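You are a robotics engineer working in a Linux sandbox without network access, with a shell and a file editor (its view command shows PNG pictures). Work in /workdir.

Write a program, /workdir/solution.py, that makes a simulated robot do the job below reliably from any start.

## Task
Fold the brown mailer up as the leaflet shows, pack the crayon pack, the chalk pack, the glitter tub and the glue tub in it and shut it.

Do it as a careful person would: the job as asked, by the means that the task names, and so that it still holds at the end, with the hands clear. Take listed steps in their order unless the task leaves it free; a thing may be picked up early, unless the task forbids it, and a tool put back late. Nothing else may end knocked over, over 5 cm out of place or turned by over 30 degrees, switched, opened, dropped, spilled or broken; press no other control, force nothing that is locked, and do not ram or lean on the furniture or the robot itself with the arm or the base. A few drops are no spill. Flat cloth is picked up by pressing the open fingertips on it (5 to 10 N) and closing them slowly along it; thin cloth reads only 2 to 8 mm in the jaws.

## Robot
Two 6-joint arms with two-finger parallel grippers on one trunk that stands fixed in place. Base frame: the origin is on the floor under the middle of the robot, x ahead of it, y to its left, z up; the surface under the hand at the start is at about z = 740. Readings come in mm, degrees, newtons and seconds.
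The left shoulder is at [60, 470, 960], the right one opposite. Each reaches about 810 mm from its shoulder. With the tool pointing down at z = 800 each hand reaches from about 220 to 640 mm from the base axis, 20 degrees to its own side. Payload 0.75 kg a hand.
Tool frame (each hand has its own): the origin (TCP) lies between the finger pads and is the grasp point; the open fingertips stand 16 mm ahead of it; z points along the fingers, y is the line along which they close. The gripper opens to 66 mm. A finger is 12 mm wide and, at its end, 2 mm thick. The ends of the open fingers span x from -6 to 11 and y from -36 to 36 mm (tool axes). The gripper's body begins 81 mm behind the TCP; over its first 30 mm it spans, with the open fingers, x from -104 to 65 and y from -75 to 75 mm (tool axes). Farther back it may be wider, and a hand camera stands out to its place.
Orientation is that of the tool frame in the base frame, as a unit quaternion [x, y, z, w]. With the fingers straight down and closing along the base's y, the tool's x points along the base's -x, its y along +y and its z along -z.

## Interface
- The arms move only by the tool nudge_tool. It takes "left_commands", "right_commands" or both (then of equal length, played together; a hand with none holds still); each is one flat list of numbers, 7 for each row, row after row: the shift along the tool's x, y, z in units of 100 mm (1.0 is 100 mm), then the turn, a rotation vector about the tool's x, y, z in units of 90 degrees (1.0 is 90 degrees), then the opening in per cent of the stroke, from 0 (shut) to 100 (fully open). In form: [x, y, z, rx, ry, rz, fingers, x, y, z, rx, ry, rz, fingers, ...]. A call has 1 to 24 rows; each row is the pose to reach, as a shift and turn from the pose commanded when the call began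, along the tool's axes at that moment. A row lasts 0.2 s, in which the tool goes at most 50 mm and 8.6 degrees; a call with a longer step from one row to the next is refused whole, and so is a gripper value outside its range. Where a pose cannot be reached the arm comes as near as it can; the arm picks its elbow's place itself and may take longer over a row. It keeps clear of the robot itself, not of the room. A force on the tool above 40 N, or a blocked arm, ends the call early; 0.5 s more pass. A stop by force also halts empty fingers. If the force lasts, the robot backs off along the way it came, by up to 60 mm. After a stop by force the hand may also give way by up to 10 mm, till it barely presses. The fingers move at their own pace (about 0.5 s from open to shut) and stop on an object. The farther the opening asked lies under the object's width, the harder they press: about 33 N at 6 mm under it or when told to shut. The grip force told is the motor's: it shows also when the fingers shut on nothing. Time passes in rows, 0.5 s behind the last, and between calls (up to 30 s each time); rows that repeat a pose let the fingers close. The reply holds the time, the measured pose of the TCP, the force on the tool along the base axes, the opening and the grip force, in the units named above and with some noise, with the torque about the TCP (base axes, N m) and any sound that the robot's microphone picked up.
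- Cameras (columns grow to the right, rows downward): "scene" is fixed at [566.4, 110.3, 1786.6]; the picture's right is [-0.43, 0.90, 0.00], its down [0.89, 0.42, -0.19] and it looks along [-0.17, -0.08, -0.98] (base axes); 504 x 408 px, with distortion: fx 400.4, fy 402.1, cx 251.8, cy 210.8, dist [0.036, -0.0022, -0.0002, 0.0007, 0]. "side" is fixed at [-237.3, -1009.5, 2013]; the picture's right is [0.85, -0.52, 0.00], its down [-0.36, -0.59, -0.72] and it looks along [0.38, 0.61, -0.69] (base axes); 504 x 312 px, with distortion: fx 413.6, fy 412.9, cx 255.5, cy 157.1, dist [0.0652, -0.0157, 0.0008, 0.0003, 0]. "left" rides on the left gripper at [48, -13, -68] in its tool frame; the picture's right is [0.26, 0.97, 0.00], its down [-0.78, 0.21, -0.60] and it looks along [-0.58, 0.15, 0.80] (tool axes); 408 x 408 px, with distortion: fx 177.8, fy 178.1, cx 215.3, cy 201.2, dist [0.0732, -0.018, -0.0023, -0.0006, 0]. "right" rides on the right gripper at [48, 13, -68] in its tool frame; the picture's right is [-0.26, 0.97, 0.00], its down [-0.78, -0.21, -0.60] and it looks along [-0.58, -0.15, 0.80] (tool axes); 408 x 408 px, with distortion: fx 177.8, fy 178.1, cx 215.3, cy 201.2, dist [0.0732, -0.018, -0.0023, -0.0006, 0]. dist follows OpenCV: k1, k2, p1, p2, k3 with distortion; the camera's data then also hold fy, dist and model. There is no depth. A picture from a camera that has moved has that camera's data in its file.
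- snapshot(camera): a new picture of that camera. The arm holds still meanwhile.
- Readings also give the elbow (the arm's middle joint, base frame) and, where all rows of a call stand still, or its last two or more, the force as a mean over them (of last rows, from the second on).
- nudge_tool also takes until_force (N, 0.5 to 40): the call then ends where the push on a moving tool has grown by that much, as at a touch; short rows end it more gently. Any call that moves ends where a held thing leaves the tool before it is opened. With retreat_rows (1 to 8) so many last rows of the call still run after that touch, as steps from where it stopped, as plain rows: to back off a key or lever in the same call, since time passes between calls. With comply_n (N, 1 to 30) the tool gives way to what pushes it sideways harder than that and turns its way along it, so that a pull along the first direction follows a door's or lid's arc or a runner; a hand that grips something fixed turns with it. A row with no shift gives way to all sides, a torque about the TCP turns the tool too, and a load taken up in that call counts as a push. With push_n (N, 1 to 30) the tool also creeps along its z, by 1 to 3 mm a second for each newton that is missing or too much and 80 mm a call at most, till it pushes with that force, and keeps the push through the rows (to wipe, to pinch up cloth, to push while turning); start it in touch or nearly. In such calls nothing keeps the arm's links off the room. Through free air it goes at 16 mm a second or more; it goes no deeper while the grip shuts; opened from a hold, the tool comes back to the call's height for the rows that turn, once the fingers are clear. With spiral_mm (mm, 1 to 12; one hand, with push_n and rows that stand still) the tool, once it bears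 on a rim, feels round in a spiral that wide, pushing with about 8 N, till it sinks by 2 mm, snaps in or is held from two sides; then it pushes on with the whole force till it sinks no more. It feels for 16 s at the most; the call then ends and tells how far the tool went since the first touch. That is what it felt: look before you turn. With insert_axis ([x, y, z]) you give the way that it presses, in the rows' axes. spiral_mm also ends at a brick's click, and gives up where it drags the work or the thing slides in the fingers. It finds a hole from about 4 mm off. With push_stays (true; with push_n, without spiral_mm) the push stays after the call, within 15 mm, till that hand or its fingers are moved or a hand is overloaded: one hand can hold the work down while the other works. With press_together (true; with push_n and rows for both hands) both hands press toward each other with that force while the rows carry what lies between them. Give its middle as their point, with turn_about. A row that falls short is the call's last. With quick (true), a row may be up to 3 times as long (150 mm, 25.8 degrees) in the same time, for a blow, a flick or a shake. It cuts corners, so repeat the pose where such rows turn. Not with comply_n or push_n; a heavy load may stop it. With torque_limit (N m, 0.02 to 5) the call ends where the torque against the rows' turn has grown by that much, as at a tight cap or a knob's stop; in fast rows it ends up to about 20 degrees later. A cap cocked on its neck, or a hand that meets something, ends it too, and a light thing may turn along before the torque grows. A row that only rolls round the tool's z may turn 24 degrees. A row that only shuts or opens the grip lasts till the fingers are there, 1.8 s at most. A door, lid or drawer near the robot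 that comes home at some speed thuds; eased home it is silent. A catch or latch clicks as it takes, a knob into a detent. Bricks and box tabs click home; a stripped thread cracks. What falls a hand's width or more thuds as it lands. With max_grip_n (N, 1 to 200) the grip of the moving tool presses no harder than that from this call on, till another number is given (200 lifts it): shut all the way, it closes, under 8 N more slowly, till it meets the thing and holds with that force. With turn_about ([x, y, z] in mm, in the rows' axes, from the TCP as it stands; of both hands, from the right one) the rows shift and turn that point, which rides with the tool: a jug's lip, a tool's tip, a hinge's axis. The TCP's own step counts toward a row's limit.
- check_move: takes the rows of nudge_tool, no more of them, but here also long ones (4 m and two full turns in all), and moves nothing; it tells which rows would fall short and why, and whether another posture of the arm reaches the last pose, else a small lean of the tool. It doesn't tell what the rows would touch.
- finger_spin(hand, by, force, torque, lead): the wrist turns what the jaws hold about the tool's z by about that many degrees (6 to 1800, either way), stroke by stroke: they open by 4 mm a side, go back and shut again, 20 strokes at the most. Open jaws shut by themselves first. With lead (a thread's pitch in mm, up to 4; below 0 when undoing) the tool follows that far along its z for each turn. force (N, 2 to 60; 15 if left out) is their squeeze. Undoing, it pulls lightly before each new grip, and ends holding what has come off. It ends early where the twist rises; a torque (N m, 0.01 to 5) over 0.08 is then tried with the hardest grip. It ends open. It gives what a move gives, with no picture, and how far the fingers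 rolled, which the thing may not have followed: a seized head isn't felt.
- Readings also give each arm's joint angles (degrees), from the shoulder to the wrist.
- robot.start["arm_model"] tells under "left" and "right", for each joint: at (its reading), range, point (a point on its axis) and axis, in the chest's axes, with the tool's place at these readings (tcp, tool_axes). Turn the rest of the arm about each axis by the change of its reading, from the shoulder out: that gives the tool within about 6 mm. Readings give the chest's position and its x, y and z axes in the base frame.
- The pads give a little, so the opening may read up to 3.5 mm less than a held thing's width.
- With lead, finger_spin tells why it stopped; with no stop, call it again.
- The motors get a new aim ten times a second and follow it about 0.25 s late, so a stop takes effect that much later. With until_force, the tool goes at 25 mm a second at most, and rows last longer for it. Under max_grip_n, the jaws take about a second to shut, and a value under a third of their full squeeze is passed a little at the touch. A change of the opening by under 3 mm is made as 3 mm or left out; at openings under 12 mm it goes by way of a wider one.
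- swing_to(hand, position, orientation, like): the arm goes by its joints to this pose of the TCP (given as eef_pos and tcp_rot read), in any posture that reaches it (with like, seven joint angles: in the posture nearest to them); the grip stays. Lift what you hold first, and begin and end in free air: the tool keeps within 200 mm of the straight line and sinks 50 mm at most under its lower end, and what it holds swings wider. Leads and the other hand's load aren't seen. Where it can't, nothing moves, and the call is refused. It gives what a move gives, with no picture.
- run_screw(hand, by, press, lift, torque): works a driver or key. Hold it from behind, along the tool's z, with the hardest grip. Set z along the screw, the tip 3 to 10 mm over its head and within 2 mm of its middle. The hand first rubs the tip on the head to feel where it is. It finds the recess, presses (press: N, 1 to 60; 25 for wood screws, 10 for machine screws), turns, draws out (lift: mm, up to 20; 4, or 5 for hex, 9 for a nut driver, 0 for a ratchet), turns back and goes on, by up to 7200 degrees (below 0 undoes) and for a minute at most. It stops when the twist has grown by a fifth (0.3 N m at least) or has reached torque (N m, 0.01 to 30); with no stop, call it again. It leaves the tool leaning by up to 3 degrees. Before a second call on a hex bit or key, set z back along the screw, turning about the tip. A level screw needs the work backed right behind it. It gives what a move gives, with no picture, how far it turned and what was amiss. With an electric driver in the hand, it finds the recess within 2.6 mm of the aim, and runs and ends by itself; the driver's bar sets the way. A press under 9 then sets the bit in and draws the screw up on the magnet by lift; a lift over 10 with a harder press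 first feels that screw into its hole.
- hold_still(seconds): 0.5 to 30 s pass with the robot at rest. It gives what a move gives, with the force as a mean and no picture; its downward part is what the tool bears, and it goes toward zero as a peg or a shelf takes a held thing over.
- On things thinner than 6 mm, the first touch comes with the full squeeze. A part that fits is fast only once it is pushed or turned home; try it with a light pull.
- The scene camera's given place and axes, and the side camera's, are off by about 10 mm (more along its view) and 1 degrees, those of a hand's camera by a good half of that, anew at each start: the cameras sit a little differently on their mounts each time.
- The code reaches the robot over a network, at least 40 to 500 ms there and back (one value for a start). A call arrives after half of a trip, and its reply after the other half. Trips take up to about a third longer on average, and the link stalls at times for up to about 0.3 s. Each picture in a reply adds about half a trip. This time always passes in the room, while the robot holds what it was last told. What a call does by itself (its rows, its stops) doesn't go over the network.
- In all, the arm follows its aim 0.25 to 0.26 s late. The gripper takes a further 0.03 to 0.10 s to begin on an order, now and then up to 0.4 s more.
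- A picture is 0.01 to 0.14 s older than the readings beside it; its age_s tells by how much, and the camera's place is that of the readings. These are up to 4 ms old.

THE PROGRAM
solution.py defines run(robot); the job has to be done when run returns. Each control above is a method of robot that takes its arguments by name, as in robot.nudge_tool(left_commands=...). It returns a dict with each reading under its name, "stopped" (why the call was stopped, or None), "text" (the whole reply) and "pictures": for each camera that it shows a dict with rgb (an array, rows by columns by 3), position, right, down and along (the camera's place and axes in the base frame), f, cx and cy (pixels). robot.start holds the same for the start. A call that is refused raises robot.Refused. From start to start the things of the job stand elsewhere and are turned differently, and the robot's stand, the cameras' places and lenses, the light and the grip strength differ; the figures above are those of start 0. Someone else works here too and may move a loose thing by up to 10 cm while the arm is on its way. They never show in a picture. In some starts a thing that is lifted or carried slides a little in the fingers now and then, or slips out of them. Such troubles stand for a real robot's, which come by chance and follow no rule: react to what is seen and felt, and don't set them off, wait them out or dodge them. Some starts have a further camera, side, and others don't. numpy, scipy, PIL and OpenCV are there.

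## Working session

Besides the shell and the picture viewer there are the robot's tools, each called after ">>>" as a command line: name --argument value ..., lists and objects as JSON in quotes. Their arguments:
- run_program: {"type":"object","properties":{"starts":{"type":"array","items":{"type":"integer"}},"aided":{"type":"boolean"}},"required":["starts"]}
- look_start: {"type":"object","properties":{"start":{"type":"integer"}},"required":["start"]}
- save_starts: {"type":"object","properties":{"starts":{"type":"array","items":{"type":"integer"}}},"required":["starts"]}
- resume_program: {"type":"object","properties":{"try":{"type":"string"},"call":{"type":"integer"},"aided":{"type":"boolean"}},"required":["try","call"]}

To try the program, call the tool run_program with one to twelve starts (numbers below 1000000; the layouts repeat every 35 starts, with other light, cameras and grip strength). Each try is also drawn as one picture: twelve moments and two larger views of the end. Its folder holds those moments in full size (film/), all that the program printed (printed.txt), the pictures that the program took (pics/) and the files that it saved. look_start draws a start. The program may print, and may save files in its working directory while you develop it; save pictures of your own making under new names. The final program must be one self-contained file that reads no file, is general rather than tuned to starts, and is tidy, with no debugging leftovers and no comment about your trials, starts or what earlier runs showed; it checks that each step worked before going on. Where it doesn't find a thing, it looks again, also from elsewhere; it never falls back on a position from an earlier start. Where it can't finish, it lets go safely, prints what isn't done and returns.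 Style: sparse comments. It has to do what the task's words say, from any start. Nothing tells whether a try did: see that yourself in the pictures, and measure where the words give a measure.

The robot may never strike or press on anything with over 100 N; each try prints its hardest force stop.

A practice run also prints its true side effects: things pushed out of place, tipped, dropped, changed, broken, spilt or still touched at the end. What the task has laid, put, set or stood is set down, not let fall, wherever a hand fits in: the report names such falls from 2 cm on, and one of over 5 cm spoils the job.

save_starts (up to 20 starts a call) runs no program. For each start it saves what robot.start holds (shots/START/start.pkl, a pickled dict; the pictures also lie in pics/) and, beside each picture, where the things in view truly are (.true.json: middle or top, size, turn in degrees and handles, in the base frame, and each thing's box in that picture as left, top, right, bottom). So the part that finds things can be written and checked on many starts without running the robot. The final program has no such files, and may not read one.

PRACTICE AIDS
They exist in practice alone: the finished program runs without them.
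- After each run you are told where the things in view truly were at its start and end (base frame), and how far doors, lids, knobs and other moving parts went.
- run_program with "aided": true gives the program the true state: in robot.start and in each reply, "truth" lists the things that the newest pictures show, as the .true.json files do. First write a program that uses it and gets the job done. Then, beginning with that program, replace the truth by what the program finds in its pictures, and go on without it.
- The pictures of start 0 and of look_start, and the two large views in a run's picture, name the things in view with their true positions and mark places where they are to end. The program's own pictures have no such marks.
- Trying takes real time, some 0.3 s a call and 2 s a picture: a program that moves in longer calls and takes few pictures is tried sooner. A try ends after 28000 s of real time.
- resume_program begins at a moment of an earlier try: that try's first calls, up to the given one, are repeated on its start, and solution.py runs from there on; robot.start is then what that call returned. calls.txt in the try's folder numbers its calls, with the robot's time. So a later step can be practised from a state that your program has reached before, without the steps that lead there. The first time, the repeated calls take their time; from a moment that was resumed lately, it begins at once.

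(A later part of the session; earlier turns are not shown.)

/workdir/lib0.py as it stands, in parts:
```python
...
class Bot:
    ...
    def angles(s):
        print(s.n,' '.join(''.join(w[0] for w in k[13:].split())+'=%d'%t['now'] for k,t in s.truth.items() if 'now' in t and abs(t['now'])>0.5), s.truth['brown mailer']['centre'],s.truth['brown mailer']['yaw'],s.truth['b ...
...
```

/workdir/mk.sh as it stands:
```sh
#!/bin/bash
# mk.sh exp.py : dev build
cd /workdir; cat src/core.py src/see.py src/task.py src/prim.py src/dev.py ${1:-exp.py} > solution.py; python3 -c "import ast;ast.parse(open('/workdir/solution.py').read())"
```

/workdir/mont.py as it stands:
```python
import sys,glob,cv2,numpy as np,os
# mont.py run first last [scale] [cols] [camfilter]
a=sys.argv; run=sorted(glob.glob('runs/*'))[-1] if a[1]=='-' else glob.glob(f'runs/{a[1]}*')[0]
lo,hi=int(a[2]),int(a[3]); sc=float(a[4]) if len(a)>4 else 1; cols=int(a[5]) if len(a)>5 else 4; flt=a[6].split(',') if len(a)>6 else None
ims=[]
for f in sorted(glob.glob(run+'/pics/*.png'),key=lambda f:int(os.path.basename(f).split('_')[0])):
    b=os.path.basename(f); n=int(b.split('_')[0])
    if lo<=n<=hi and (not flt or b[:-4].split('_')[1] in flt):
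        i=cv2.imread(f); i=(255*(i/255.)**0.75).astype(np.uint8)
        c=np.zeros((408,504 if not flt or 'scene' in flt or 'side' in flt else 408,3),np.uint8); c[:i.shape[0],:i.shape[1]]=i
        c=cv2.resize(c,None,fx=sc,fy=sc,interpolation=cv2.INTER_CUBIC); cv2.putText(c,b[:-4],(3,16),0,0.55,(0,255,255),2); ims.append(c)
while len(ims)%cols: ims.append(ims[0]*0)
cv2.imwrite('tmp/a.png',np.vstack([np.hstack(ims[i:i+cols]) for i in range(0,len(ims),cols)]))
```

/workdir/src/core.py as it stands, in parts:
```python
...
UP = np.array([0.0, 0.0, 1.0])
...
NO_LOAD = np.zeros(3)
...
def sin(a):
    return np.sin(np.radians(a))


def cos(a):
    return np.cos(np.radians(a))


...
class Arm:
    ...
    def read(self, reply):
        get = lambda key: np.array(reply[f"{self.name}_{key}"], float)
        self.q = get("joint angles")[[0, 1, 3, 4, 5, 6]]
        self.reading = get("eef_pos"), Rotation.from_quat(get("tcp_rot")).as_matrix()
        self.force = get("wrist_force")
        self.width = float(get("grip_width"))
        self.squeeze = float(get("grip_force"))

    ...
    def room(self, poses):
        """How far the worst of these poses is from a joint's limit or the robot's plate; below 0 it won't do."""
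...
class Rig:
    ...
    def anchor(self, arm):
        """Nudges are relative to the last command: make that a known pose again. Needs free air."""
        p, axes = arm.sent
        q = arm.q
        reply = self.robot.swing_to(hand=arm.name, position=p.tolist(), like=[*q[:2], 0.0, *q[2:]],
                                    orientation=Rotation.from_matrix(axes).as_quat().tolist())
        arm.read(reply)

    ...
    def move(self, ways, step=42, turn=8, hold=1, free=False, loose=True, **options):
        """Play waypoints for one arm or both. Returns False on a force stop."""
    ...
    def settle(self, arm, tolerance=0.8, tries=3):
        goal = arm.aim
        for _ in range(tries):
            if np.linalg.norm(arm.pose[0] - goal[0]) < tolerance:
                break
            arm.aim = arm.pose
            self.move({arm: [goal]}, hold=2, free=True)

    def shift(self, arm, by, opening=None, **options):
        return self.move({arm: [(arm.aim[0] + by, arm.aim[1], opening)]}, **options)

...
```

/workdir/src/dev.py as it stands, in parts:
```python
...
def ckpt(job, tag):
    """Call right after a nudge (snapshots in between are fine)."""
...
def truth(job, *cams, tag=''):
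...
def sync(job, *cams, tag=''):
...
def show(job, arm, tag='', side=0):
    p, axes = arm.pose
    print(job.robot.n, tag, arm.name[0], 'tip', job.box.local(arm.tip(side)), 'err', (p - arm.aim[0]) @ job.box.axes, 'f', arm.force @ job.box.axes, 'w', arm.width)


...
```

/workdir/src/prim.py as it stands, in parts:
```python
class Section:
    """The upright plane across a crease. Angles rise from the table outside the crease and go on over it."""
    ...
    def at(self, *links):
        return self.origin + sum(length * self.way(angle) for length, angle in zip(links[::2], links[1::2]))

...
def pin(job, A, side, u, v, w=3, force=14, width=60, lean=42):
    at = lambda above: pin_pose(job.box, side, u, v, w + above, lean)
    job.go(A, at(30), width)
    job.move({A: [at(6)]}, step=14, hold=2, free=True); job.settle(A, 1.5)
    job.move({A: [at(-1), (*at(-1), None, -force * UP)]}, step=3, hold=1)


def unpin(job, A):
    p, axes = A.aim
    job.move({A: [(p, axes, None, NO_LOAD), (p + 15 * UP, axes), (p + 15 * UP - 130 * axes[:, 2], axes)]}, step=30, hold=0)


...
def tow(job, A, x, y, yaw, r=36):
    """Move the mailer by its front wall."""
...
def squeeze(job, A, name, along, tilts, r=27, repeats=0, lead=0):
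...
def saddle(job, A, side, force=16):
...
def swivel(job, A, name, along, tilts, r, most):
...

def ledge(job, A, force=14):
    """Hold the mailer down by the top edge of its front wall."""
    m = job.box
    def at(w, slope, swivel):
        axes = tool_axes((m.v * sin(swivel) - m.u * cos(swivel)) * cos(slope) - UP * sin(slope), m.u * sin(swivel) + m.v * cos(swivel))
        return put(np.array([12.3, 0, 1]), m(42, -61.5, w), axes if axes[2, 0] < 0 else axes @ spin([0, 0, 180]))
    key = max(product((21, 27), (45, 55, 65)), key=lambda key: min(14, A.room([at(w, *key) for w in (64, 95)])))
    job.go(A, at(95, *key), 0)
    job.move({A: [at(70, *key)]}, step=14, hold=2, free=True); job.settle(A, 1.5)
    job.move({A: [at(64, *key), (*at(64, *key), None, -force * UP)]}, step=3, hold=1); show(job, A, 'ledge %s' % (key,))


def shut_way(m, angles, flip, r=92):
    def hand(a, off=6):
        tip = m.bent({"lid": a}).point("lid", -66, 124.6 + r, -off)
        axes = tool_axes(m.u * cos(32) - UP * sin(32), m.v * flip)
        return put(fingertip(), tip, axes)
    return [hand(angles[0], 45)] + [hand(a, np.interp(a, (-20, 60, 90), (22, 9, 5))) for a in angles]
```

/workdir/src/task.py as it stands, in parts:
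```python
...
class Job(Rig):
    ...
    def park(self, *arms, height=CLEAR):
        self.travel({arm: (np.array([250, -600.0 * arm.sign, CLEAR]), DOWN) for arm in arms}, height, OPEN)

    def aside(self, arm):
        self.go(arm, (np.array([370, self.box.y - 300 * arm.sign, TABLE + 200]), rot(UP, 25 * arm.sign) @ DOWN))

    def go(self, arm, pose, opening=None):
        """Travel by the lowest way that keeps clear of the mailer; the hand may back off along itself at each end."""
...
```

>>> resume_program --try "080_start27" --call 539 --aided true

```text
start 27: the program ran to its end; ended at 1175 s after 75 calls; force stops 0; side effects: none; picture: runs/081_start27/film.png
truly, at the start (base frame, mm): brown mailer middle [369.0, 146.0, 741.0], turned -89.0 degrees; crayon pack middle [561.0, -310.0, 753.0], turned -171.0 degrees; brown mailer inside top [373.0, 146.0, 743.0], turned -89.0 degrees; chalk pack middle [481.0, -317.0, 753.0], turned -176.0 degrees; glitter tub middle [551.0, -210.0, 756.0], turned -174.0 degrees; glue tub middle [472.0, -218.0, 756.0], turned -174.0 degrees; brown mailer right outer wall middle [371.0, 11.0, 741.0], turned to 0.0 degrees (shut 90.0, open 0.0); brown mailer right wall top middle [372.0, -23.0, 741.0], turned to 0.0 degrees (shut 90.0, open 0.0); brown mailer right front ear middle [280.0, 17.0, 741.0], turned to -0.0 degrees (shut 90.0, open 0.0); brown mailer right inner wall middle [373.0, -58.0, 741.0], turned to 0.0 degrees (shut 90.0, open 0.0); brown mailer right back ear middle [463.0, 21.0, 741.0], turned to 0.0 degrees (shut 90.0, open 0.0); brown mailer front wall middle [276.0, 145.0, 741.0], turned to 0.0 degrees (shut 90.0, open 0.0); brown mailer back wall middle [462.0, 148.0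, 741.0], turned to -0.0 degrees (shut 90.0, open 0.0); brown mailer right lid wing middle [556.0, 34.0, 741.0], turned to 0.0 degrees (shut 90.0, open 0.0); brown mailer lid middle [553.0, 150.0, 741.0], turned to -0.0 degrees (shut 90.0, open 0.0); brown mailer left outer wall middle [366.0, 281.0, 741.0], turned to 0.0 degrees (shut 90.0, open 0.0)
truly, at the end (base frame, mm): brown mailer middle [332.0, 179.0, 741.0], turned -59.0 degrees; crayon pack middle [561.0, -310.0, 753.0], turned -171.0 degrees; brown mailer inside top [335.0, 181.0, 743.0], turned -59.0 degrees; chalk pack middle [481.0, -317.0, 753.0], turned -176.0 degrees; glitter tub middle [551.0, -210.0, 756.0], turned -174.0 degrees; glue tub middle [472.0, -218.0, 756.0], turned -174.0 degrees; brown mailer left lid wing middle [313.0, 273.0, 863.0], turned to 94.8 degrees (shut 90.0, open 0.0); brown mailer tuck flap middle [352.0, 191.0, 915.0], turned to 103.4 degrees (shut 90.0, open 0.0); brown mailer lid middle [379.0, 208.0, 864.0], turned to 3.7 degrees (shut 90.0, open 0.0); brown mailer front wall middle [279.0, 148.0, 773.0], turned to 90.8 degrees (shut 90.0, open 0.0); brown mailer left wall top middle [280.0, 265.0, 804.0], turned to 94.5 degrees (shut 90.0, open 0.0); brown mailer right wall top middle [383.0, 93.0, 804.0], turned to 94.2 degrees (shut 90.0, open 0.0); brown mailer right lid wing middle [406.0, 118.0, 863.0], turned to 93.8 degrees (shut 90.0, open 0.0); brown mailer back wall middle [384.0, 210.0, 773.0], turned to 91.0 degrees (shut 90.0, open 0.0); brown mailer left inner wall middle [282.0, 262.0, 773.0], turned to 84.9 degrees (shut 90.0, open 0.0); brown mailer left outer wall middle [279.0, 268.0, 773.0], turned to 89.6 degrees (shut 90.0, open 0.0)
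truly, parts that move: brown mailer right outer wall turns from 90 (shut) to 0 (open) degrees: 0 at the start, 0 to 89.6 on the way, 89.6 at the end; brown mailer right wall top turns from 90 (shut) to 0 (open) degrees: 0 at the start, 0 to 94.8 on the way, 94.2 at the end; brown mailer right front ear turns from 90 (shut) to 0 (open) degrees: -0 at the start, -0 to 89.6 on the way, 89.6 at the end; brown mailer right inner wall turns from 90 (shut) to 0 (open) degrees: 0 at the start, 0 to 85.2 on the way, 85.2 at the end; brown mailer right back ear turns from 90 (shut) to 0 (open) degrees: 0 at the start, 0 to 0 on the way, 0 at the end; brown mailer front wall turns from 90 (shut) to 0 (open) degrees: 0 at the start, 0 to 91.2 on the way, 90.8 at the end; brown mailer back wall turns from 90 (shut) to 0 (open) degrees: -0 at the start, -0 to 91.1 on the way, 91 at the end; brown mailer right lid wing turns from 90 (shut) to 0 (open) degrees: 0 at the start, -0.8 to 172 on the way, 93.8 at the end
resumed wing B gap 0.7
swivel ('wing', 1) 2 (30, -1)
553  row=90 rwt=94 riw=85 rlw=114 l=-13 low=90 liw=85 lwt=95 llw=95 tf=104 | [398.0, 205.0, 742.0] 84.0 0
556 wing row=90 rwt=94 fw=90 rlw=59 low=90 liw=85 lwt=95 lfe=90 lbe=90 llw=95 | [398.0, 205.0, 742.0] 84.0 0
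squeeze ('wing', 1) 15 (30, -1, 0)
559  row=90 rwt=94 riw=85 rlw=109 l=-18 low=90 liw=85 lwt=95 lfe=90 llw=95 | [397.0, 205.0, 742.0] 84.0 0
560  l tip [ 64.5  66.8 118.3] err [ 1.4 -0.5  0.8] f [ 1.6 -1.7  0.5] w 6.1
561  row=90 rwt=94 riw=85 rlw=172 l=-11 low=90 liw=85 lwt=95 llw=95 tf=104 | [397.0, 205.0, 742.0] 84.0 0
567 wing row=90 rwt=94 rfe=90 riw=85 fw=90 bw=91 rlw=94 l=-17 llw=95 tf=104 | [397.0, 201.0, 742.0] 83.0 0
CKPT wing B2 call 568 t 1104
tow 20.0 1 0
578 turned rwt=94 fw=90 bw=91 rlw=94 l=-17 low=90 liw=85 lwt=94 llw=95 tf=103 | [388.0, 199.0, 741.0] -88.0 0
CKPT back2 call 579 t 1131
586 ledge (27, 45) r tip [ 30.5 -51.7  65.1] err [ 0.5 -2.1  0.9] f [ 0.1  1.  19.6] w 0.0
590  row=90 rwt=94 riw=85 fw=91 rlw=94 l=31 liw=85 lwt=94 llw=95 tf=103 | [387.0, 199.0, 745.0] -88.0 4
594  rwt=94 fw=91 bw=91 rlw=94 l=4 low=90 liw=85 lwt=94 llw=95 tf=103 | [335.0, 181.0, 741.0] -60.0 0
597  rwt=94 fw=91 bw=91 rlw=94 l=4 low=90 liw=85 lwt=94 llw=95 tf=103 | [335.0, 181.0, 741.0] -60.0 0
600  rwt=94 fw=91 bw=91 rlw=94 l=4 low=90 liw=85 lwt=94 llw=95 tf=103 | [333.0, 180.0, 741.0] -60.0 0
CKPT down call 601 t 1168
604  rwt=94 fw=91 bw=91 rlw=94 l=4 low=90 liw=85 lwt=94 llw=95 tf=103 | [332.0, 179.0, 741.0] -59.0 0
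604  l tip [-69.6 -30.4  62.1] err [-3.4  0.8 -6.3] f [-0.3  1.5  3. ] w 0.0
608  rwt=94 fw=91 bw=91 rlw=94 l=4 low=90 liw=85 lwt=94 llw=95 tf=103 | [332.0, 179.0, 741.0] -59.0 0
611  rwt=94 fw=91 bw=91 rlw=94 l=4 low=90 liw=85 lwt=94 llw=95 tf=103 | [332.0, 179.0, 741.0] -59.0 0
614  rwt=94 fw=91 bw=91 rlw=94 l=4 low=90 liw=85 lwt=94 llw=95 tf=103 | [332.0, 179.0, 741.0] -59.0 0
```

```bash
cd /workdir; ls runs/081_start27/pics | grep png | tr '\n' ' '; python3 mont.py 081 658 668 1.3 2; ls runs/081_start27/film
```

```text
615_left.png 617_left.png 618_scene.png 621_left.png 623_left.png 628_left.png 629_scene.png 639_left.png 640_scene.png 651_right.png 652_scene.png 655_right.png 656_scene.png 658_right.png 659_scene.png 661_right.png 662_scene.png 665_right.png 666_scene.png 669_right.png 670_scene.png 672_right.png 673_scene.png 675_right.png 676_scene.png 00_934s.png
01_986s.png
02_1077s.png
03_1103s.png
04_1130s.png
05_1157s.png
06_1164s.png
07_1167s.png
08_1169s.png
09_1172s.png
10_1175s.png
11_1175s.png
```

View /workdir/tmp/a.png

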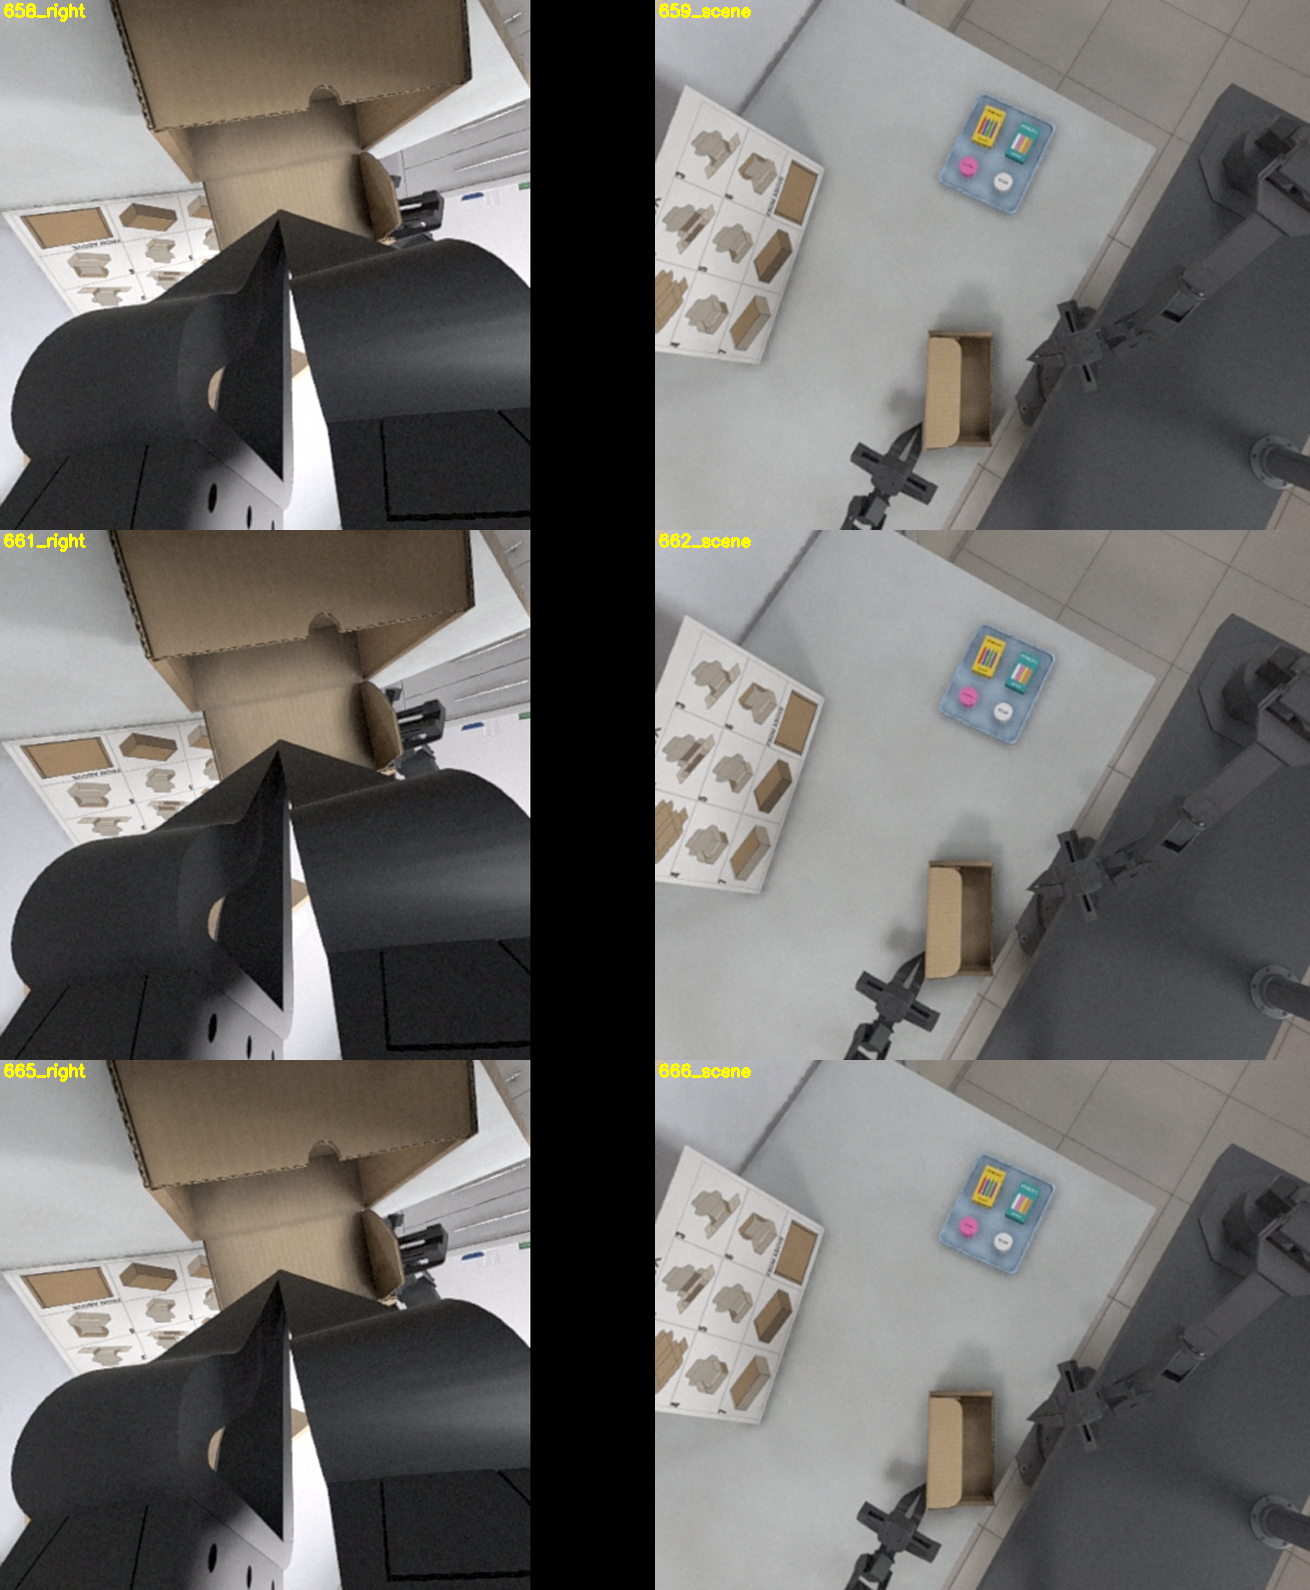

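```bash
cd /workdir
python3 - <<'E'
s=open('src/prim.py').read()
s=s[:s.index('def ledge(')]
s+='''def shut_way(m, flip, lean, width=20):
    """One fingertip behind the lid and one on the tuck flap, pressing toward the hinge; then both on the lid."""
    s = Section(m, -20, 61.5, (0, 1), flip, lean)
    hand = lambda a, r, h, off=1.5, width=width: s.hand(s.at(63.1, 90, r, 90 + a, off, a), h, width, -1)
    now = m.angles["lid"]
    tilt = lambda a: np.clip(65 + a, 66, 120)
    into = [hand(now, 150, tilt(now), 12), hand(now, 112, tilt(now), 8)]
    down = [hand(a, np.interp(a, (now, 5, 20, 55, 73), (110, 106, 102, 102, 104)), tilt(a)) for a in np.linspace(now, 73, 14)]
    home = [hand(a, r, h) for a, r, h in ((74, 104, 105), (75, 102, 88), (76, 98, 73), (80, 94, 78), (85, 92, 83), (90, 92, 89))]
    return into, down, home
'''
open('src/prim.py','w').write(s)
E
cat > exp.py <<'E'
def experiment(job, tag):
    L, R = job.arms
    job.anchor(L); job.anchor(R)
    ways = {k: shut_way(job.box, *k) for k in product((1, -1), (0, 15, -15))}
    k = max(ways, key=lambda k: min(15, L.room(sum(ways[k], []))) - abs(k[1]) / 10)
    into, down, home = ways[k]; print(k, L.room(into + down + home))
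    job.go(L, into[0], 20); job.move({L: into[1:]}, step=15, hold=2, free=True); job.settle(L)
    for part in (down[:5], down[5:9], down[9:12], down[12:], home[:3], home[3:]):
        job.move({L: part}, step=8); truth(job, 'left', 'scene')
    ckpt(job, 'down')
    job.move({L: [(*L.aim, None, -14 * UP)]}); truth(job, 'left', 'scene'); show(job, L)
    job.move({L: [(*L.aim, None, NO_LOAD)]})
    for up in (10, 30, 60):
        job.shift(L, up * UP); truth(job, 'left', 'scene')
E
./mk.sh
```

```text
(no output)
```

>>> resume_program --try "081_start27" --call 579 --aided true

```text
start 27: the program ran to its end; ended at 1168 s after 39 calls; force stops 0; side effects: none; picture: runs/082_start27/film.png
truly, at the start (base frame, mm): brown mailer middle [369.0, 146.0, 741.0], turned -89.0 degrees; crayon pack middle [561.0, -310.0, 753.0], turned -171.0 degrees; brown mailer inside top [373.0, 146.0, 743.0], turned -89.0 degrees; chalk pack middle [481.0, -317.0, 753.0], turned -176.0 degrees; glitter tub middle [551.0, -210.0, 756.0], turned -174.0 degrees; glue tub middle [472.0, -218.0, 756.0], turned -174.0 degrees; brown mailer right outer wall middle [371.0, 11.0, 741.0], turned to 0.0 degrees (shut 90.0, open 0.0); brown mailer right wall top middle [372.0, -23.0, 741.0], turned to 0.0 degrees (shut 90.0, open 0.0); brown mailer right front ear middle [280.0, 17.0, 741.0], turned to -0.0 degrees (shut 90.0, open 0.0); brown mailer right inner wall middle [373.0, -58.0, 741.0], turned to 0.0 degrees (shut 90.0, open 0.0); brown mailer right back ear middle [463.0, 21.0, 741.0], turned to 0.0 degrees (shut 90.0, open 0.0); brown mailer front wall middle [276.0, 145.0, 741.0], turned to 0.0 degrees (shut 90.0, open 0.0); brown mailer back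 wall middle [462.0, 148.0, 741.0], turned to -0.0 degrees (shut 90.0, open 0.0); brown mailer right lid wing middle [556.0, 34.0, 741.0], turned to 0.0 degrees (shut 90.0, open 0.0); brown mailer lid middle [553.0, 150.0, 741.0], turned to -0.0 degrees (shut 90.0, open 0.0); brown mailer left outer wall middle [366.0, 281.0, 741.0], turned to 0.0 degrees (shut 90.0, open 0.0)
truly, at the end (base frame, mm): brown mailer middle [385.0, 199.0, 741.0], turned -87.0 degrees; crayon pack middle [561.0, -310.0, 753.0], turned -171.0 degrees; brown mailer inside top [389.0, 199.0, 743.0], turned -87.0 degrees; chalk pack middle [481.0, -317.0, 753.0], turned -176.0 degrees; glitter tub middle [551.0, -210.0, 756.0], turned -174.0 degrees; glue tub middle [472.0, -218.0, 756.0], turned -174.0 degrees; brown mailer tuck flap middle [337.0, 196.0, 846.0], turned to 103.2 degrees (shut 90.0, open 0.0); brown mailer lid middle [396.0, 199.0, 838.0], turned to 54.5 degrees (shut 90.0, open 0.0); brown mailer left lid wing middle [378.0, 288.0, 820.0], turned to 94.8 degrees (shut 90.0, open 0.0); brown mailer left wall top middle [380.0, 299.0, 804.0], turned to 94.4 degrees (shut 90.0, open 0.0); brown mailer right lid wing middle [387.0, 108.0, 820.0], turned to 93.8 degrees (shut 90.0, open 0.0); brown mailer front wall middle [324.0, 196.0, 773.0], turned to 89.5 degrees (shut 90.0, open 0.0); brown mailer right wall top middle [390.0, 99.0, 804.0], turned to 94.2 degrees (shut 90.0, open 0.0); brown mailer left inner wall middle [381.0, 295.0, 773.0], turned to 84.9 degrees (shut 90.0, open 0.0); brown mailer back wall middle [446.0, 202.0, 773.0], turned to 91.2 degrees (shut 90.0, open 0.0); brown mailer right inner wall middle [390.0, 102.0, 773.0], turned to 85.2 degrees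 (shut 90.0, open 0.0)
truly, parts that move: brown mailer right outer wall turns from 90 (shut) to 0 (open) degrees: 0 at the start, 0 to 89.6 on the way, 89.6 at the end; brown mailer right wall top turns from 90 (shut) to 0 (open) degrees: 0 at the start, 0 to 94.2 on the way, 94.2 at the end; brown mailer right front ear turns from 90 (shut) to 0 (open) degrees: -0 at the start, -0 to 89.5 on the way, 89.5 at the end; brown mailer right inner wall turns from 90 (shut) to 0 (open) degrees: 0 at the start, 0 to 85.2 on the way, 85.2 at the end; brown mailer right back ear turns from 90 (shut) to 0 (open) degrees: 0 at the start, 0 to 0 on the way, 0 at the end; brown mailer front wall turns from 90 (shut) to 0 (open) degrees: 0 at the start, 0 to 89.6 on the way, 89.5 at the end; brown mailer back wall turns from 90 (shut) to 0 (open) degrees: -0 at the start, -0 to 91.3 on the way, 91.2 at the end; brown mailer right lid wing turns from 90 (shut) to 0 (open) degrees: 0 at the start, 0 to 172 on the way, 93.8 at the end
resumed back2 gap 0.4
(-1, -15) 8.809665563807748
589  rwt=94 riw=85 fw=90 bw=91 rlw=94 low=90 liw=85 lwt=94 llw=95 tf=126 | [373.0, 197.0, 741.0] -88.0 0
592  rwt=94 riw=85 fw=90 bw=91 rlw=94 l=28 liw=85 lwt=94 llw=95 tf=138 | [374.0, 196.0, 741.0] -88.0 0
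595  rwt=94 riw=85 fw=90 bw=91 rlw=94 l=54 low=90 liw=85 lwt=94 llw=95 tf=139 | [378.0, 195.0, 741.0] -87.0 0
598  rwt=94 fw=90 bw=91 rlw=94 l=69 low=90 liw=85 lwt=94 llw=95 tf=136 | [379.0, 196.0, 741.0] -88.0 0
601  rwt=94 riw=85 fw=90 bw=91 rlw=94 l=74 low=90 liw=85 lwt=94 llw=95 tf=103 | [389.0, 197.0, 741.0] -88.0 0
604  rwt=94 riw=85 fw=90 bw=91 rlw=94 l=88 liw=85 lwt=94 llw=95 tf=103 | [391.0, 196.0, 741.0] -88.0 0
CKPT down call 605 t 1159
608  rwt=94 riw=85 fw=90 bw=91 rlw=94 l=92 liw=85 lwt=94 llw=95 tf=103 | [389.0, 199.0, 741.0] -88.0 0
608  l tip [-18.9 -43.   61.6] err [ 1.3 -2.4 -5.7] f [ 0.9  0.5 14.6] w 20.0
612  rwt=94 riw=85 fw=90 bw=91 rlw=94 l=83 liw=85 lwt=94 llw=95 tf=102 | [391.0, 197.0, 741.0] -88.0 0
615  rwt=94 riw=85 fw=90 bw=91 rlw=94 l=69 liw=85 lwt=94 llw=95 tf=103 | [385.0, 199.0, 741.0] -87.0 0
618  rwt=94 riw=85 fw=90 bw=91 rlw=94 l=54 liw=85 lwt=94 llw=95 tf=103 | [385.0, 199.0, 741.0] -87.0 0
```

```bash
cd /workdir
cat > exp.py <<'E'
def experiment(job, tag):
    L, R = job.arms
    job.anchor(L); job.anchor(R)
    if tag == 'back2':
        pin(job, R, 1, 95, -20, 65, 16, lean=62)
        swivel(job, L, 'tuck', -20, (0, -15, -30, -45), 36, 12)
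        unpin(job, R); job.anchor(R); job.park(R, height=0)
        sync(job, 'left', 'scene', tag='tuck'); ckpt(job, 'unbent')
    ways = {k: shut_way(job.box, *k) for k in product((1, -1), (0, 15, -15))}
    k = max(ways, key=lambda k: min(15, L.room(sum(ways[k], []))) - abs(k[1]) / 10)
    into, down, home = ways[k]; print(k, L.room(into + down + home))
    job.go(L, into[0], 20); job.move({L: into[1:]}, step=15, hold=2, free=True); job.settle(L)
    for part in (down[:5], down[5:9], down[9:12], down[12:], home[:3], home[3:]):
        job.move({L: part}, step=8); truth(job, 'left', 'scene')
    job.move({L: [(*L.aim, None, -12 * UP)]}); truth(job, 'left', 'scene'); show(job, L)
    job.move({L: [(*L.aim, None, NO_LOAD)]})
    for up in (10, 60):
        job.shift(L, up * UP); truth(job, 'left', 'scene')
    job.robot.hold_still(seconds=20); truth(job, 'left', 'scene')
E
./mk.sh
```

```text
(no output)
```

>>> resume_program --try "081_start27" --call 579 --aided true

```text
start 27: the program ran to its end; ended at 1231 s after 60 calls; force stops 0; side effects: none; picture: runs/083_start27/film.png
truly, at the start (base frame, mm): brown mailer middle [369.0, 146.0, 741.0], turned -89.0 degrees; crayon pack middle [561.0, -310.0, 753.0], turned -171.0 degrees; brown mailer inside top [373.0, 146.0, 743.0], turned -89.0 degrees; chalk pack middle [481.0, -317.0, 753.0], turned -176.0 degrees; glitter tub middle [551.0, -210.0, 756.0], turned -174.0 degrees; glue tub middle [472.0, -218.0, 756.0], turned -174.0 degrees; brown mailer right outer wall middle [371.0, 11.0, 741.0], turned to 0.0 degrees (shut 90.0, open 0.0); brown mailer right wall top middle [372.0, -23.0, 741.0], turned to 0.0 degrees (shut 90.0, open 0.0); brown mailer right front ear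 middle [280.0, 17.0, 741.0], turned to -0.0 degrees (shut 90.0, open 0.0); brown mailer right inner wall middle [373.0, -58.0, 741.0], turned to 0.0 degrees (shut 90.0, open 0.0); brown mailer right back ear middle [463.0, 21.0, 741.0], turned to 0.0 degrees (shut 90.0, open 0.0); brown mailer front wall middle [276.0, 145.0, 741.0], turned to 0.0 degrees (shut 90.0, open 0.0); brown mailer back wall middle [462.0, 148.0, 741.0], turned to -0.0 degrees (shut 90.0, open 0.0); brown mailer right lid wing middle [556.0, 34.0, 741.0], turned to 0.0 degrees (shut 90.0, open 0.0); brown mailer lid middle [553.0, 150.0, 741.0], turned to -0.0 degrees (shut 90.0, open 0.0); brown mailer left outer wall middle [366.0, 281.0, 741.0], turned to 0.0 degrees (shut 90.0, open 0.0)
truly, at the end (base frame, mm): brown mailer middle [393.0, 197.0, 741.0], turned -85.0 degrees; crayon pack middle [561.0, -310.0, 753.0], turned -171.0 degrees; chalk pack middle [481.0, -317.0, 753.0], turned -176.0 degrees; glitter tub middle [551.0, -210.0, 756.0], turned -174.0 degrees; glue tub middle [472.0, -218.0, 756.0], turned -174.0 degrees; brown mailer tuck flap middle [324.0, 192.0, 867.0], turned to 33.9 degrees (shut 90.0, open 0.0); brown mailer lid middle [403.0, 198.0, 836.0], turned to 56.8 degrees (shut 90.0, open 0.0); brown mailer left lid wing middle [382.0, 287.0, 817.0], turned to 94.8 degrees (shut 90.0, open 0.0); brown mailer front wall middle [332.0, 192.0, 773.0], turned to 90.5 degrees (shut 90.0, open 0.0); brown mailer left wall top middle [385.0, 297.0, 804.0], turned to 94.4 degrees (shut 90.0, open 0.0); brown mailer left inner wall middle [385.0, 293.0, 773.0], turned to 84.9 degrees (shut 90.0, open 0.0); brown mailer left outer wall middle [385.0, 300.0, 773.0],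 turned to 89.6 degrees (shut 90.0, open 0.0); brown mailer right wall top middle [401.0, 97.0, 804.0], turned to 94.3 degrees (shut 90.0, open 0.0); brown mailer back wall middle [454.0, 202.0, 773.0], turned to 91.1 degrees (shut 90.0, open 0.0); brown mailer right inner wall middle [401.0, 101.0, 773.0], turned to 85.0 degrees (shut 90.0, open 0.0)
truly, parts that move: brown mailer right outer wall turns from 90 (shut) to 0 (open) degrees: 0 at the start, 0 to 89.6 on the way, 89.6 at the end; brown mailer right wall top turns from 90 (shut) to 0 (open) degrees: 0 at the start, 0 to 95 on the way, 94.3 at the end; brown mailer right front ear turns from 90 (shut) to 0 (open) degrees: -0 at the start, -0 to -0 on the way, -0 at the end; brown mailer right inner wall turns from 90 (shut) to 0 (open) degrees: 0 at the start, 0 to 85.2 on the way, 85 at the end; brown mailer right back ear turns from 90 (shut) to 0 (open) degrees: 0 at the start, 0 to 0 on the way, 0 at the end; brown mailer front wall turns from 90 (shut) to 0 (open) degrees: 0 at the start, 0 to 90.7 on the way, 90.5 at the end; brown mailer back wall turns from 90 (shut) to 0 (open) degrees: -0 at the start, -0 to 91.2 on the way, 91.1 at the end; brown mailer right lid wing turns from 90 (shut) to 0 (open) degrees: 0 at the start, 0 to 93.9 on the way, 93.8 at the end
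resumed back2 gap 0.4
swivel tuck 14 (-15, -1)
595  row=90 rwt=95 riw=85 fw=90 bw=91 rlw=94 l=-17 lwt=94 llw=95 tf=13 | [387.0, 197.0, 742.0] -88.0 0
602 tuck rwt=95 riw=85 bw=90 rlw=94 l=-20 low=90 liw=85 lwt=94 llw=95 tf=40 | [386.0, 196.0, 742.0] -88.0 0
CKPT unbent call 603 t 1179
(-1, -15) 9.23472116782764
611  rwt=94 riw=85 fw=90 bw=91 rlw=94 l=24 low=90 liw=85 lwt=94 llw=95 tf=88 | [402.0, 191.0, 742.0] -87.0 0
614  row=90 rwt=94 riw=85 fw=90 bw=91 rlw=94 l=48 low=90 liw=85 lwt=94 llw=95 tf=70 | [403.0, 194.0, 741.0] -88.0 0
617  row=90 rwt=94 riw=85 fw=90 bw=91 l=65 low=90 liw=85 lwt=94 llw=95 tf=65 | [402.0, 195.0, 743.0] -88.0 1
620  row=90 rwt=94 riw=85 fw=90 bw=91 l=77 low=90 liw=85 lwt=94 llw=95 tf=60 | [402.0, 195.0, 745.0] -88.0 3
623  row=90 rwt=94 riw=85 fw=90 bw=91 l=80 low=90 liw=85 lwt=94 llw=95 tf=60 | [398.0, 197.0, 741.0] -87.0 0
626  row=90 rwt=94 riw=85 fw=91 bw=91 l=87 low=90 liw=85 lwt=94 llw=95 tf=34 | [403.0, 195.0, 741.0] -87.0 0
629  row=90 rwt=94 riw=85 fw=90 bw=91 l=88 low=90 liw=85 lwt=94 llw=95 tf=2 | [403.0, 195.0, 741.0] -87.0 0
629  l tip [-17.8 -43.9  67.4] err [ 2.2 -3.4  0.1] f [-2.7 -1.9 30.7] w 19.6
633  row=90 rwt=94 riw=85 fw=90 bw=91 l=86 low=90 liw=85 lwt=94 llw=95 tf=34 | [401.0, 196.0, 741.0] -87.0 0
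636  row=90 rwt=94 riw=85 fw=90 bw=91 l=57 low=90 liw=85 lwt=94 llw=95 tf=34 | [393.0, 197.0, 741.0] -85.0 0
639  rwt=94 riw=85 fw=90 bw=91 l=57 low=90 liw=85 lwt=94 llw=95 tf=34 | [393.0, 197.0, 741.0] -85.0 0
```

```bash
cd /workdir
python3 - <<'E'
s=open('src/prim.py').read()
s=s[:s.index('def shut_way(')]
s+='''def shut_way(m, flip, lean, width=38):
    """One fingertip behind the lid and one bending the tuck flap in till it has entered; then both on the lid."""
    s = Section(m, -20, 61.5, (0, 1), flip, lean)
    hand = lambda a, r, h, off=1.5, width=width: s.hand(s.at(63.1, 90, r, 90 + a, off, a), h, width, -1)
    now, rest = m.angles["lid"], m.angles["tuck"]
    def astride(a, off=1.5, back=0):
        h, tuck = np.clip(60 + a, 66, 126), np.interp(a, (now, 10, 52), (rest, rest + 12, 116))
        r = 119.7 - width * sin(90 + a - h) + (1.5 + (width * cos(90 + a - h) - 1.5) * cos(tuck)) / sin(tuck)
        return hand(a, min(r, 110) + back, h, off)
    home = ((72, 88, 110, 38), (74, 90, 90, 38), (76, 92, 72, 38), (80, 92, 76, 14), (85, 92, 82, 14), (90, 92, 89, 14))
    return ([astride(now, 12, 50), astride(now, 8, 6)], [astride(a) for a in np.linspace(now, 71, 14)],
            [hand(a, r, h, 1.5, w) for a, r, h, w in home])
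'''
open('src/prim.py','w').write(s)
E
grep -n "tuck" runs/078_start27/printed.txt | cut -c1-200 | head; cat > exp.py <<'E'
def experiment(job, tag):
    L, R = job.arms
    job.anchor(L)
    if tag == 'tuck bent':
        sync(job, 'left', 'scene', tag='tuck')
        unpin(job, R); job.anchor(R); saddle(job, R, 1)
        for side in (-1, 1):
            swivel(job, L, ('wing', side), 170, (30, 38, 45), 32, 112)
            sync(job, 'left', 'scene', tag='wing')
            squeeze(job, L, ('wing', side), 178, (0, 15, 30), 30, 0, 6)
            unpin(job, R); job.anchor(R); job.park(R, height=0)
            sync(job, 'left', 'scene', tag='wing')
            tow(job, L, *((400, 215, 85) if side < 0 else (390, 200, -88))); job.aside(L); sync(job, 'left', 'scene', tag='turned')
            if side < 0: pin(job, R, -1, 95, -20, 65, 16, lean=62)
        ckpt(job, 'flaps')
    ways = {k: shut_way(job.box, *k) for k in product((1, -1), (0, 15, -15))}
    k = max(ways, key=lambda k: min(15, L.room(sum(ways[k], []))) - abs(k[1]) / 10)
    into, down, home = ways[k]; print(k, L.room(into + down + home))
    job.go(L, into[0], 38); job.move({L: into[1:]}, step=15, hold=2, free=True); job.settle(L)
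    for part in (down[:5], down[5:9], down[9:12], down[12:], home[:3], home[3:]):
        job.move({L: part}, step=8); truth(job, 'left', 'scene')
    job.move({L: [(*L.aim, None, -10 * UP)]}); truth(job, 'left', 'scene'); show(job, L)
    job.move({L: [(*L.aim, None, NO_LOAD)]})
    for up in (10, 60):
        job.shift(L, up * UP); truth(job, 'left', 'scene')
    job.robot.hold_still(seconds=20); truth(job, 'left', 'scene')
E
./mk.sh
```

```text
6:swivel tuck 12 (-60, 1)
8:461 tuck row=90 rwt=94 rfe=90 riw=85 rbe=90 fw=89 bw=89 rlw=1 tf=68 | [402.0, 140.0, 741.0] -88.0 0
9:CKPT tuck bent call 462 t 857
10:squeeze tuck 15 (-50, 1, 0)
20:476 tuck row=90 rwt=94 rfe=90 riw=85 fw=89 bw=91 rlw=1 l=-18 tf=67 | [402.0, 140.0, 741.0] -88.0 0
21:CKPT tuck set call 477 t 892
```

>>> resume_program --try "078_start27" --call 462 --aided true

```text
start 27: the program ran to its end; ended at 1067 s after 94 calls; force stops 0; side effects: kit box lid is still touched; kit box flap is still touched; picture: runs/084_start27/film.png
truly, at the start (base frame, mm): brown mailer middle [369.0, 146.0, 741.0], turned -89.0 degrees; crayon pack middle [561.0, -310.0, 753.0], turned -171.0 degrees; brown mailer inside top [373.0, 146.0, 743.0], turned -89.0 degrees; chalk pack middle [481.0, -317.0, 753.0], turned -176.0 degrees; glitter tub middle [551.0, -210.0, 756.0], turned -174.0 degrees; glue tub middle [472.0, -218.0, 756.0], turned -174.0 degrees; brown mailer right outer wall middle [371.0, 11.0, 741.0], turned to 0.0 degrees (shut 90.0, open 0.0); brown mailer right wall top middle [372.0, -23.0, 741.0], turned to 0.0 degrees (shut 90.0, open 0.0); brown mailer right front ear middle [280.0, 17.0, 741.0], turned to -0.0 degrees (shut 90.0, open 0.0); brown mailer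 right inner wall middle [373.0, -58.0, 741.0], turned to 0.0 degrees (shut 90.0, open 0.0); brown mailer right back ear middle [463.0, 21.0, 741.0], turned to 0.0 degrees (shut 90.0, open 0.0); brown mailer front wall middle [276.0, 145.0, 741.0], turned to 0.0 degrees (shut 90.0, open 0.0); brown mailer back wall middle [462.0, 148.0, 741.0], turned to -0.0 degrees (shut 90.0, open 0.0); brown mailer right lid wing middle [556.0, 34.0, 741.0], turned to 0.0 degrees (shut 90.0, open 0.0); brown mailer lid middle [553.0, 150.0, 741.0], turned to -0.0 degrees (shut 90.0, open 0.0); brown mailer left outer wall middle [366.0, 281.0, 741.0], turned to 0.0 degrees (shut 90.0, open 0.0)
truly, at the end (base frame, mm): brown mailer middle [383.0, 196.0, 741.0], turned -90.0 degrees; crayon pack middle [561.0, -310.0, 753.0], turned -171.0 degrees; brown mailer inside top [387.0, 196.0, 743.0], turned -90.0 degrees; chalk pack middle [481.0, -317.0, 753.0], turned -176.0 degrees; glitter tub middle [551.0, -210.0, 756.0], turned -174.0 degrees; glue tub middle [472.0, -218.0, 756.0], turned -174.0 degrees; brown mailer tuck flap middle [346.0, 195.0, 853.0], turned to 119.6 degrees (shut 90.0, open 0.0); brown mailer lid middle [397.0, 196.0, 843.0], turned to 49.2 degrees (shut 90.0, open 0.0); brown mailer left lid wing middle [381.0, 286.0, 825.0], turned to 94.5 degrees (shut 90.0, open 0.0); brown mailer left wall top middle [382.0, 296.0, 804.0], turned to 93.7 degrees (shut 90.0, open 0.0); brown mailer front wall middle [321.0, 195.0, 773.0], turned to 89.8 degrees (shut 90.0, open 0.0); brown mailer left front ear middle [348.0, 296.0, 772.0], turned to 89.5 degrees (shut 90.0, open 0.0); brown mailer left inner wall middle [382.0, 292.0, 773.0], turned to 85.6 degrees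 (shut 90.0, open 0.0); brown mailer left outer wall middle [382.0, 299.0, 773.0], turned to 89.6 degrees (shut 90.0, open 0.0); brown mailer right lid wing middle [382.0, 105.0, 825.0], turned to 93.8 degrees (shut 90.0, open 0.0); brown mailer right wall top middle [384.0, 95.0, 804.0], turned to 94.7 degrees (shut 90.0, open 0.0)
truly, parts that move: brown mailer right outer wall turns from 90 (shut) to 0 (open) degrees: 0 at the start, 0 to 90.1 on the way, 89.6 at the end; brown mailer right wall top turns from 90 (shut) to 0 (open) degrees: 0 at the start, 0 to 94.8 on the way, 94.7 at the end; brown mailer right front ear turns from 90 (shut) to 0 (open) degrees: -0 at the start, -0 to 89.7 on the way, 89.5 at the end; brown mailer right inner wall turns from 90 (shut) to 0 (open) degrees: 0 at the start, 0 to 85.4 on the way, 84.6 at the end; brown mailer right back ear turns from 90 (shut) to 0 (open) degrees: 0 at the start, 0 to 89.6 on the way, 89.5 at the end; brown mailer front wall turns from 90 (shut) to 0 (open) degrees: 0 at the start, 0 to 90.5 on the way, 89.8 at the end; brown mailer back wall turns from 90 (shut) to 0 (open) degrees: -0 at the start, -0 to 91.2 on the way, 91.2 at the end; brown mailer right lid wing turns from 90 (shut) to 0 (open) degrees: 0 at the start, 0 to 172 on the way, 93.8 at the end
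ow=90 liw=90 lwt=90 llw=111 | [399.0, 141.0, 741.0] -87.0 0
485  l tip [-64.6  84.  114.5] err [-1.6  2.1  0.4] f [-2.2 -5.9  1.5] w 6.3
486  row=90 rwt=95 rfe=90 riw=84 fw=90 bw=90 l=-24 lwt=90 llw=172 tf=67 | [399.0, 141.0, 742.0] -87.0 0
493 wing rwt=95 fw=90 bw=90 rlw=1 l=-27 low=90 liw=90 lwt=90 llw=95 tf=67 | [399.0, 139.0, 742.0] -87.0 0
tow 20.0 1 0
505 turned row=90 rwt=95 rfe=90 riw=84 fw=90 bw=90 rlw=1 l=-27 llw=95 tf=67 | [399.0, 210.0, 742.0] 84.0 0
swivel ('wing', 1) 1 (30, -1)
516  row=90 rwt=95 riw=85 rlw=112 l=-26 low=90 liw=90 lwt=90 llw=95 tf=67 | [399.0, 210.0, 741.0] 84.0 0
519 wing row=90 rwt=95 fw=90 rlw=58 low=90 liw=90 lwt=90 lfe=90 lbe=90 llw=95 | [399.0, 210.0, 742.0] 84.0 0
squeeze ('wing', 1) 15 (30, -1, 0)
522  row=90 rwt=95 riw=85 fw=90 rlw=98 l=-25 low=90 liw=86 lwt=95 llw=95 | [399.0, 209.0, 748.0] 84.0 4
523  l tip [ 65.9  81.6 115. ] err [ 2.8 -0.9  1.3] f [ 1.8 -2.3 -0.8] w 5.0
524  row=90 rwt=95 riw=85 rbe=90 rlw=172 l=-27 low=90 liw=85 lwt=95 llw=95 | [399.0, 208.0, 747.0] 84.0 3
530 wing row=90 rwt=95 rfe=90 riw=85 fw=90 bw=89 rlw=94 l=-28 llw=95 tf=67 | [398.0, 204.0, 742.0] 83.0 0
tow 20.0 1 0
540 turned rwt=95 fw=90 bw=89 rlw=94 l=-27 low=90 liw=86 lwt=94 llw=94 tf=67 | [387.0, 200.0, 742.0] -88.0 0
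CKPT flaps call 541 t 1044
(1, 15) 8.723603359865617
550  rwt=95 fw=90 bw=91 rlw=94 l=-9 low=90 liw=86 lwt=94 llw=94 tf=86 | [364.0, 198.0, 742.0] -89.0 0
553  rwt=95 fw=90 bw=91 rlw=94 l=23 low=90 liw=86 lwt=94 llw=94 tf=114 | [368.0, 196.0, 741.0] -90.0 0
556  fw=90 bw=91 rlw=94 l=49 low=90 liw=86 lwt=94 lfe=90 llw=94 tf=120 | [383.0, 196.0, 741.0] -90.0 0
Traceback (most recent call last):
  File "solution.py", line 1418, in run
    experiment(job, tag)
    ~~~~~~~~~~^^^^^^^^^^
  File "solution.py", line 1442, in experiment
    job.move({L: part}, step=8); truth(job, 'left', 'scene')
    ~~~~~~~~^^^^^^^^^^^^^^^^^^^
  File "solution.py", line 1406, in logged_move
    ok = _move(job, ways, **kw)
  File "solution.py", line 296, in move
    orders = {arm: self.within_limits(arm, rows[arm]) for arm in rows}
                   ~~~~~~~~~~~~~~~~~~^^^^^^^^^^^^^^^^
  File "solution.py", line 335, in within_limits
    for row, (p, axes, opening, drag) in zip(rows, arm.commands(rows)):
                                                   ~~~~~~~~~~~~^^^^^^
  File "solution.py", line 205, in commands
    raise Failed(f"the {self.name} hand cannot reach {np.round(p)}")
<run_path>.Failed: the left hand cannot reach [351. 229. 854.]
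```

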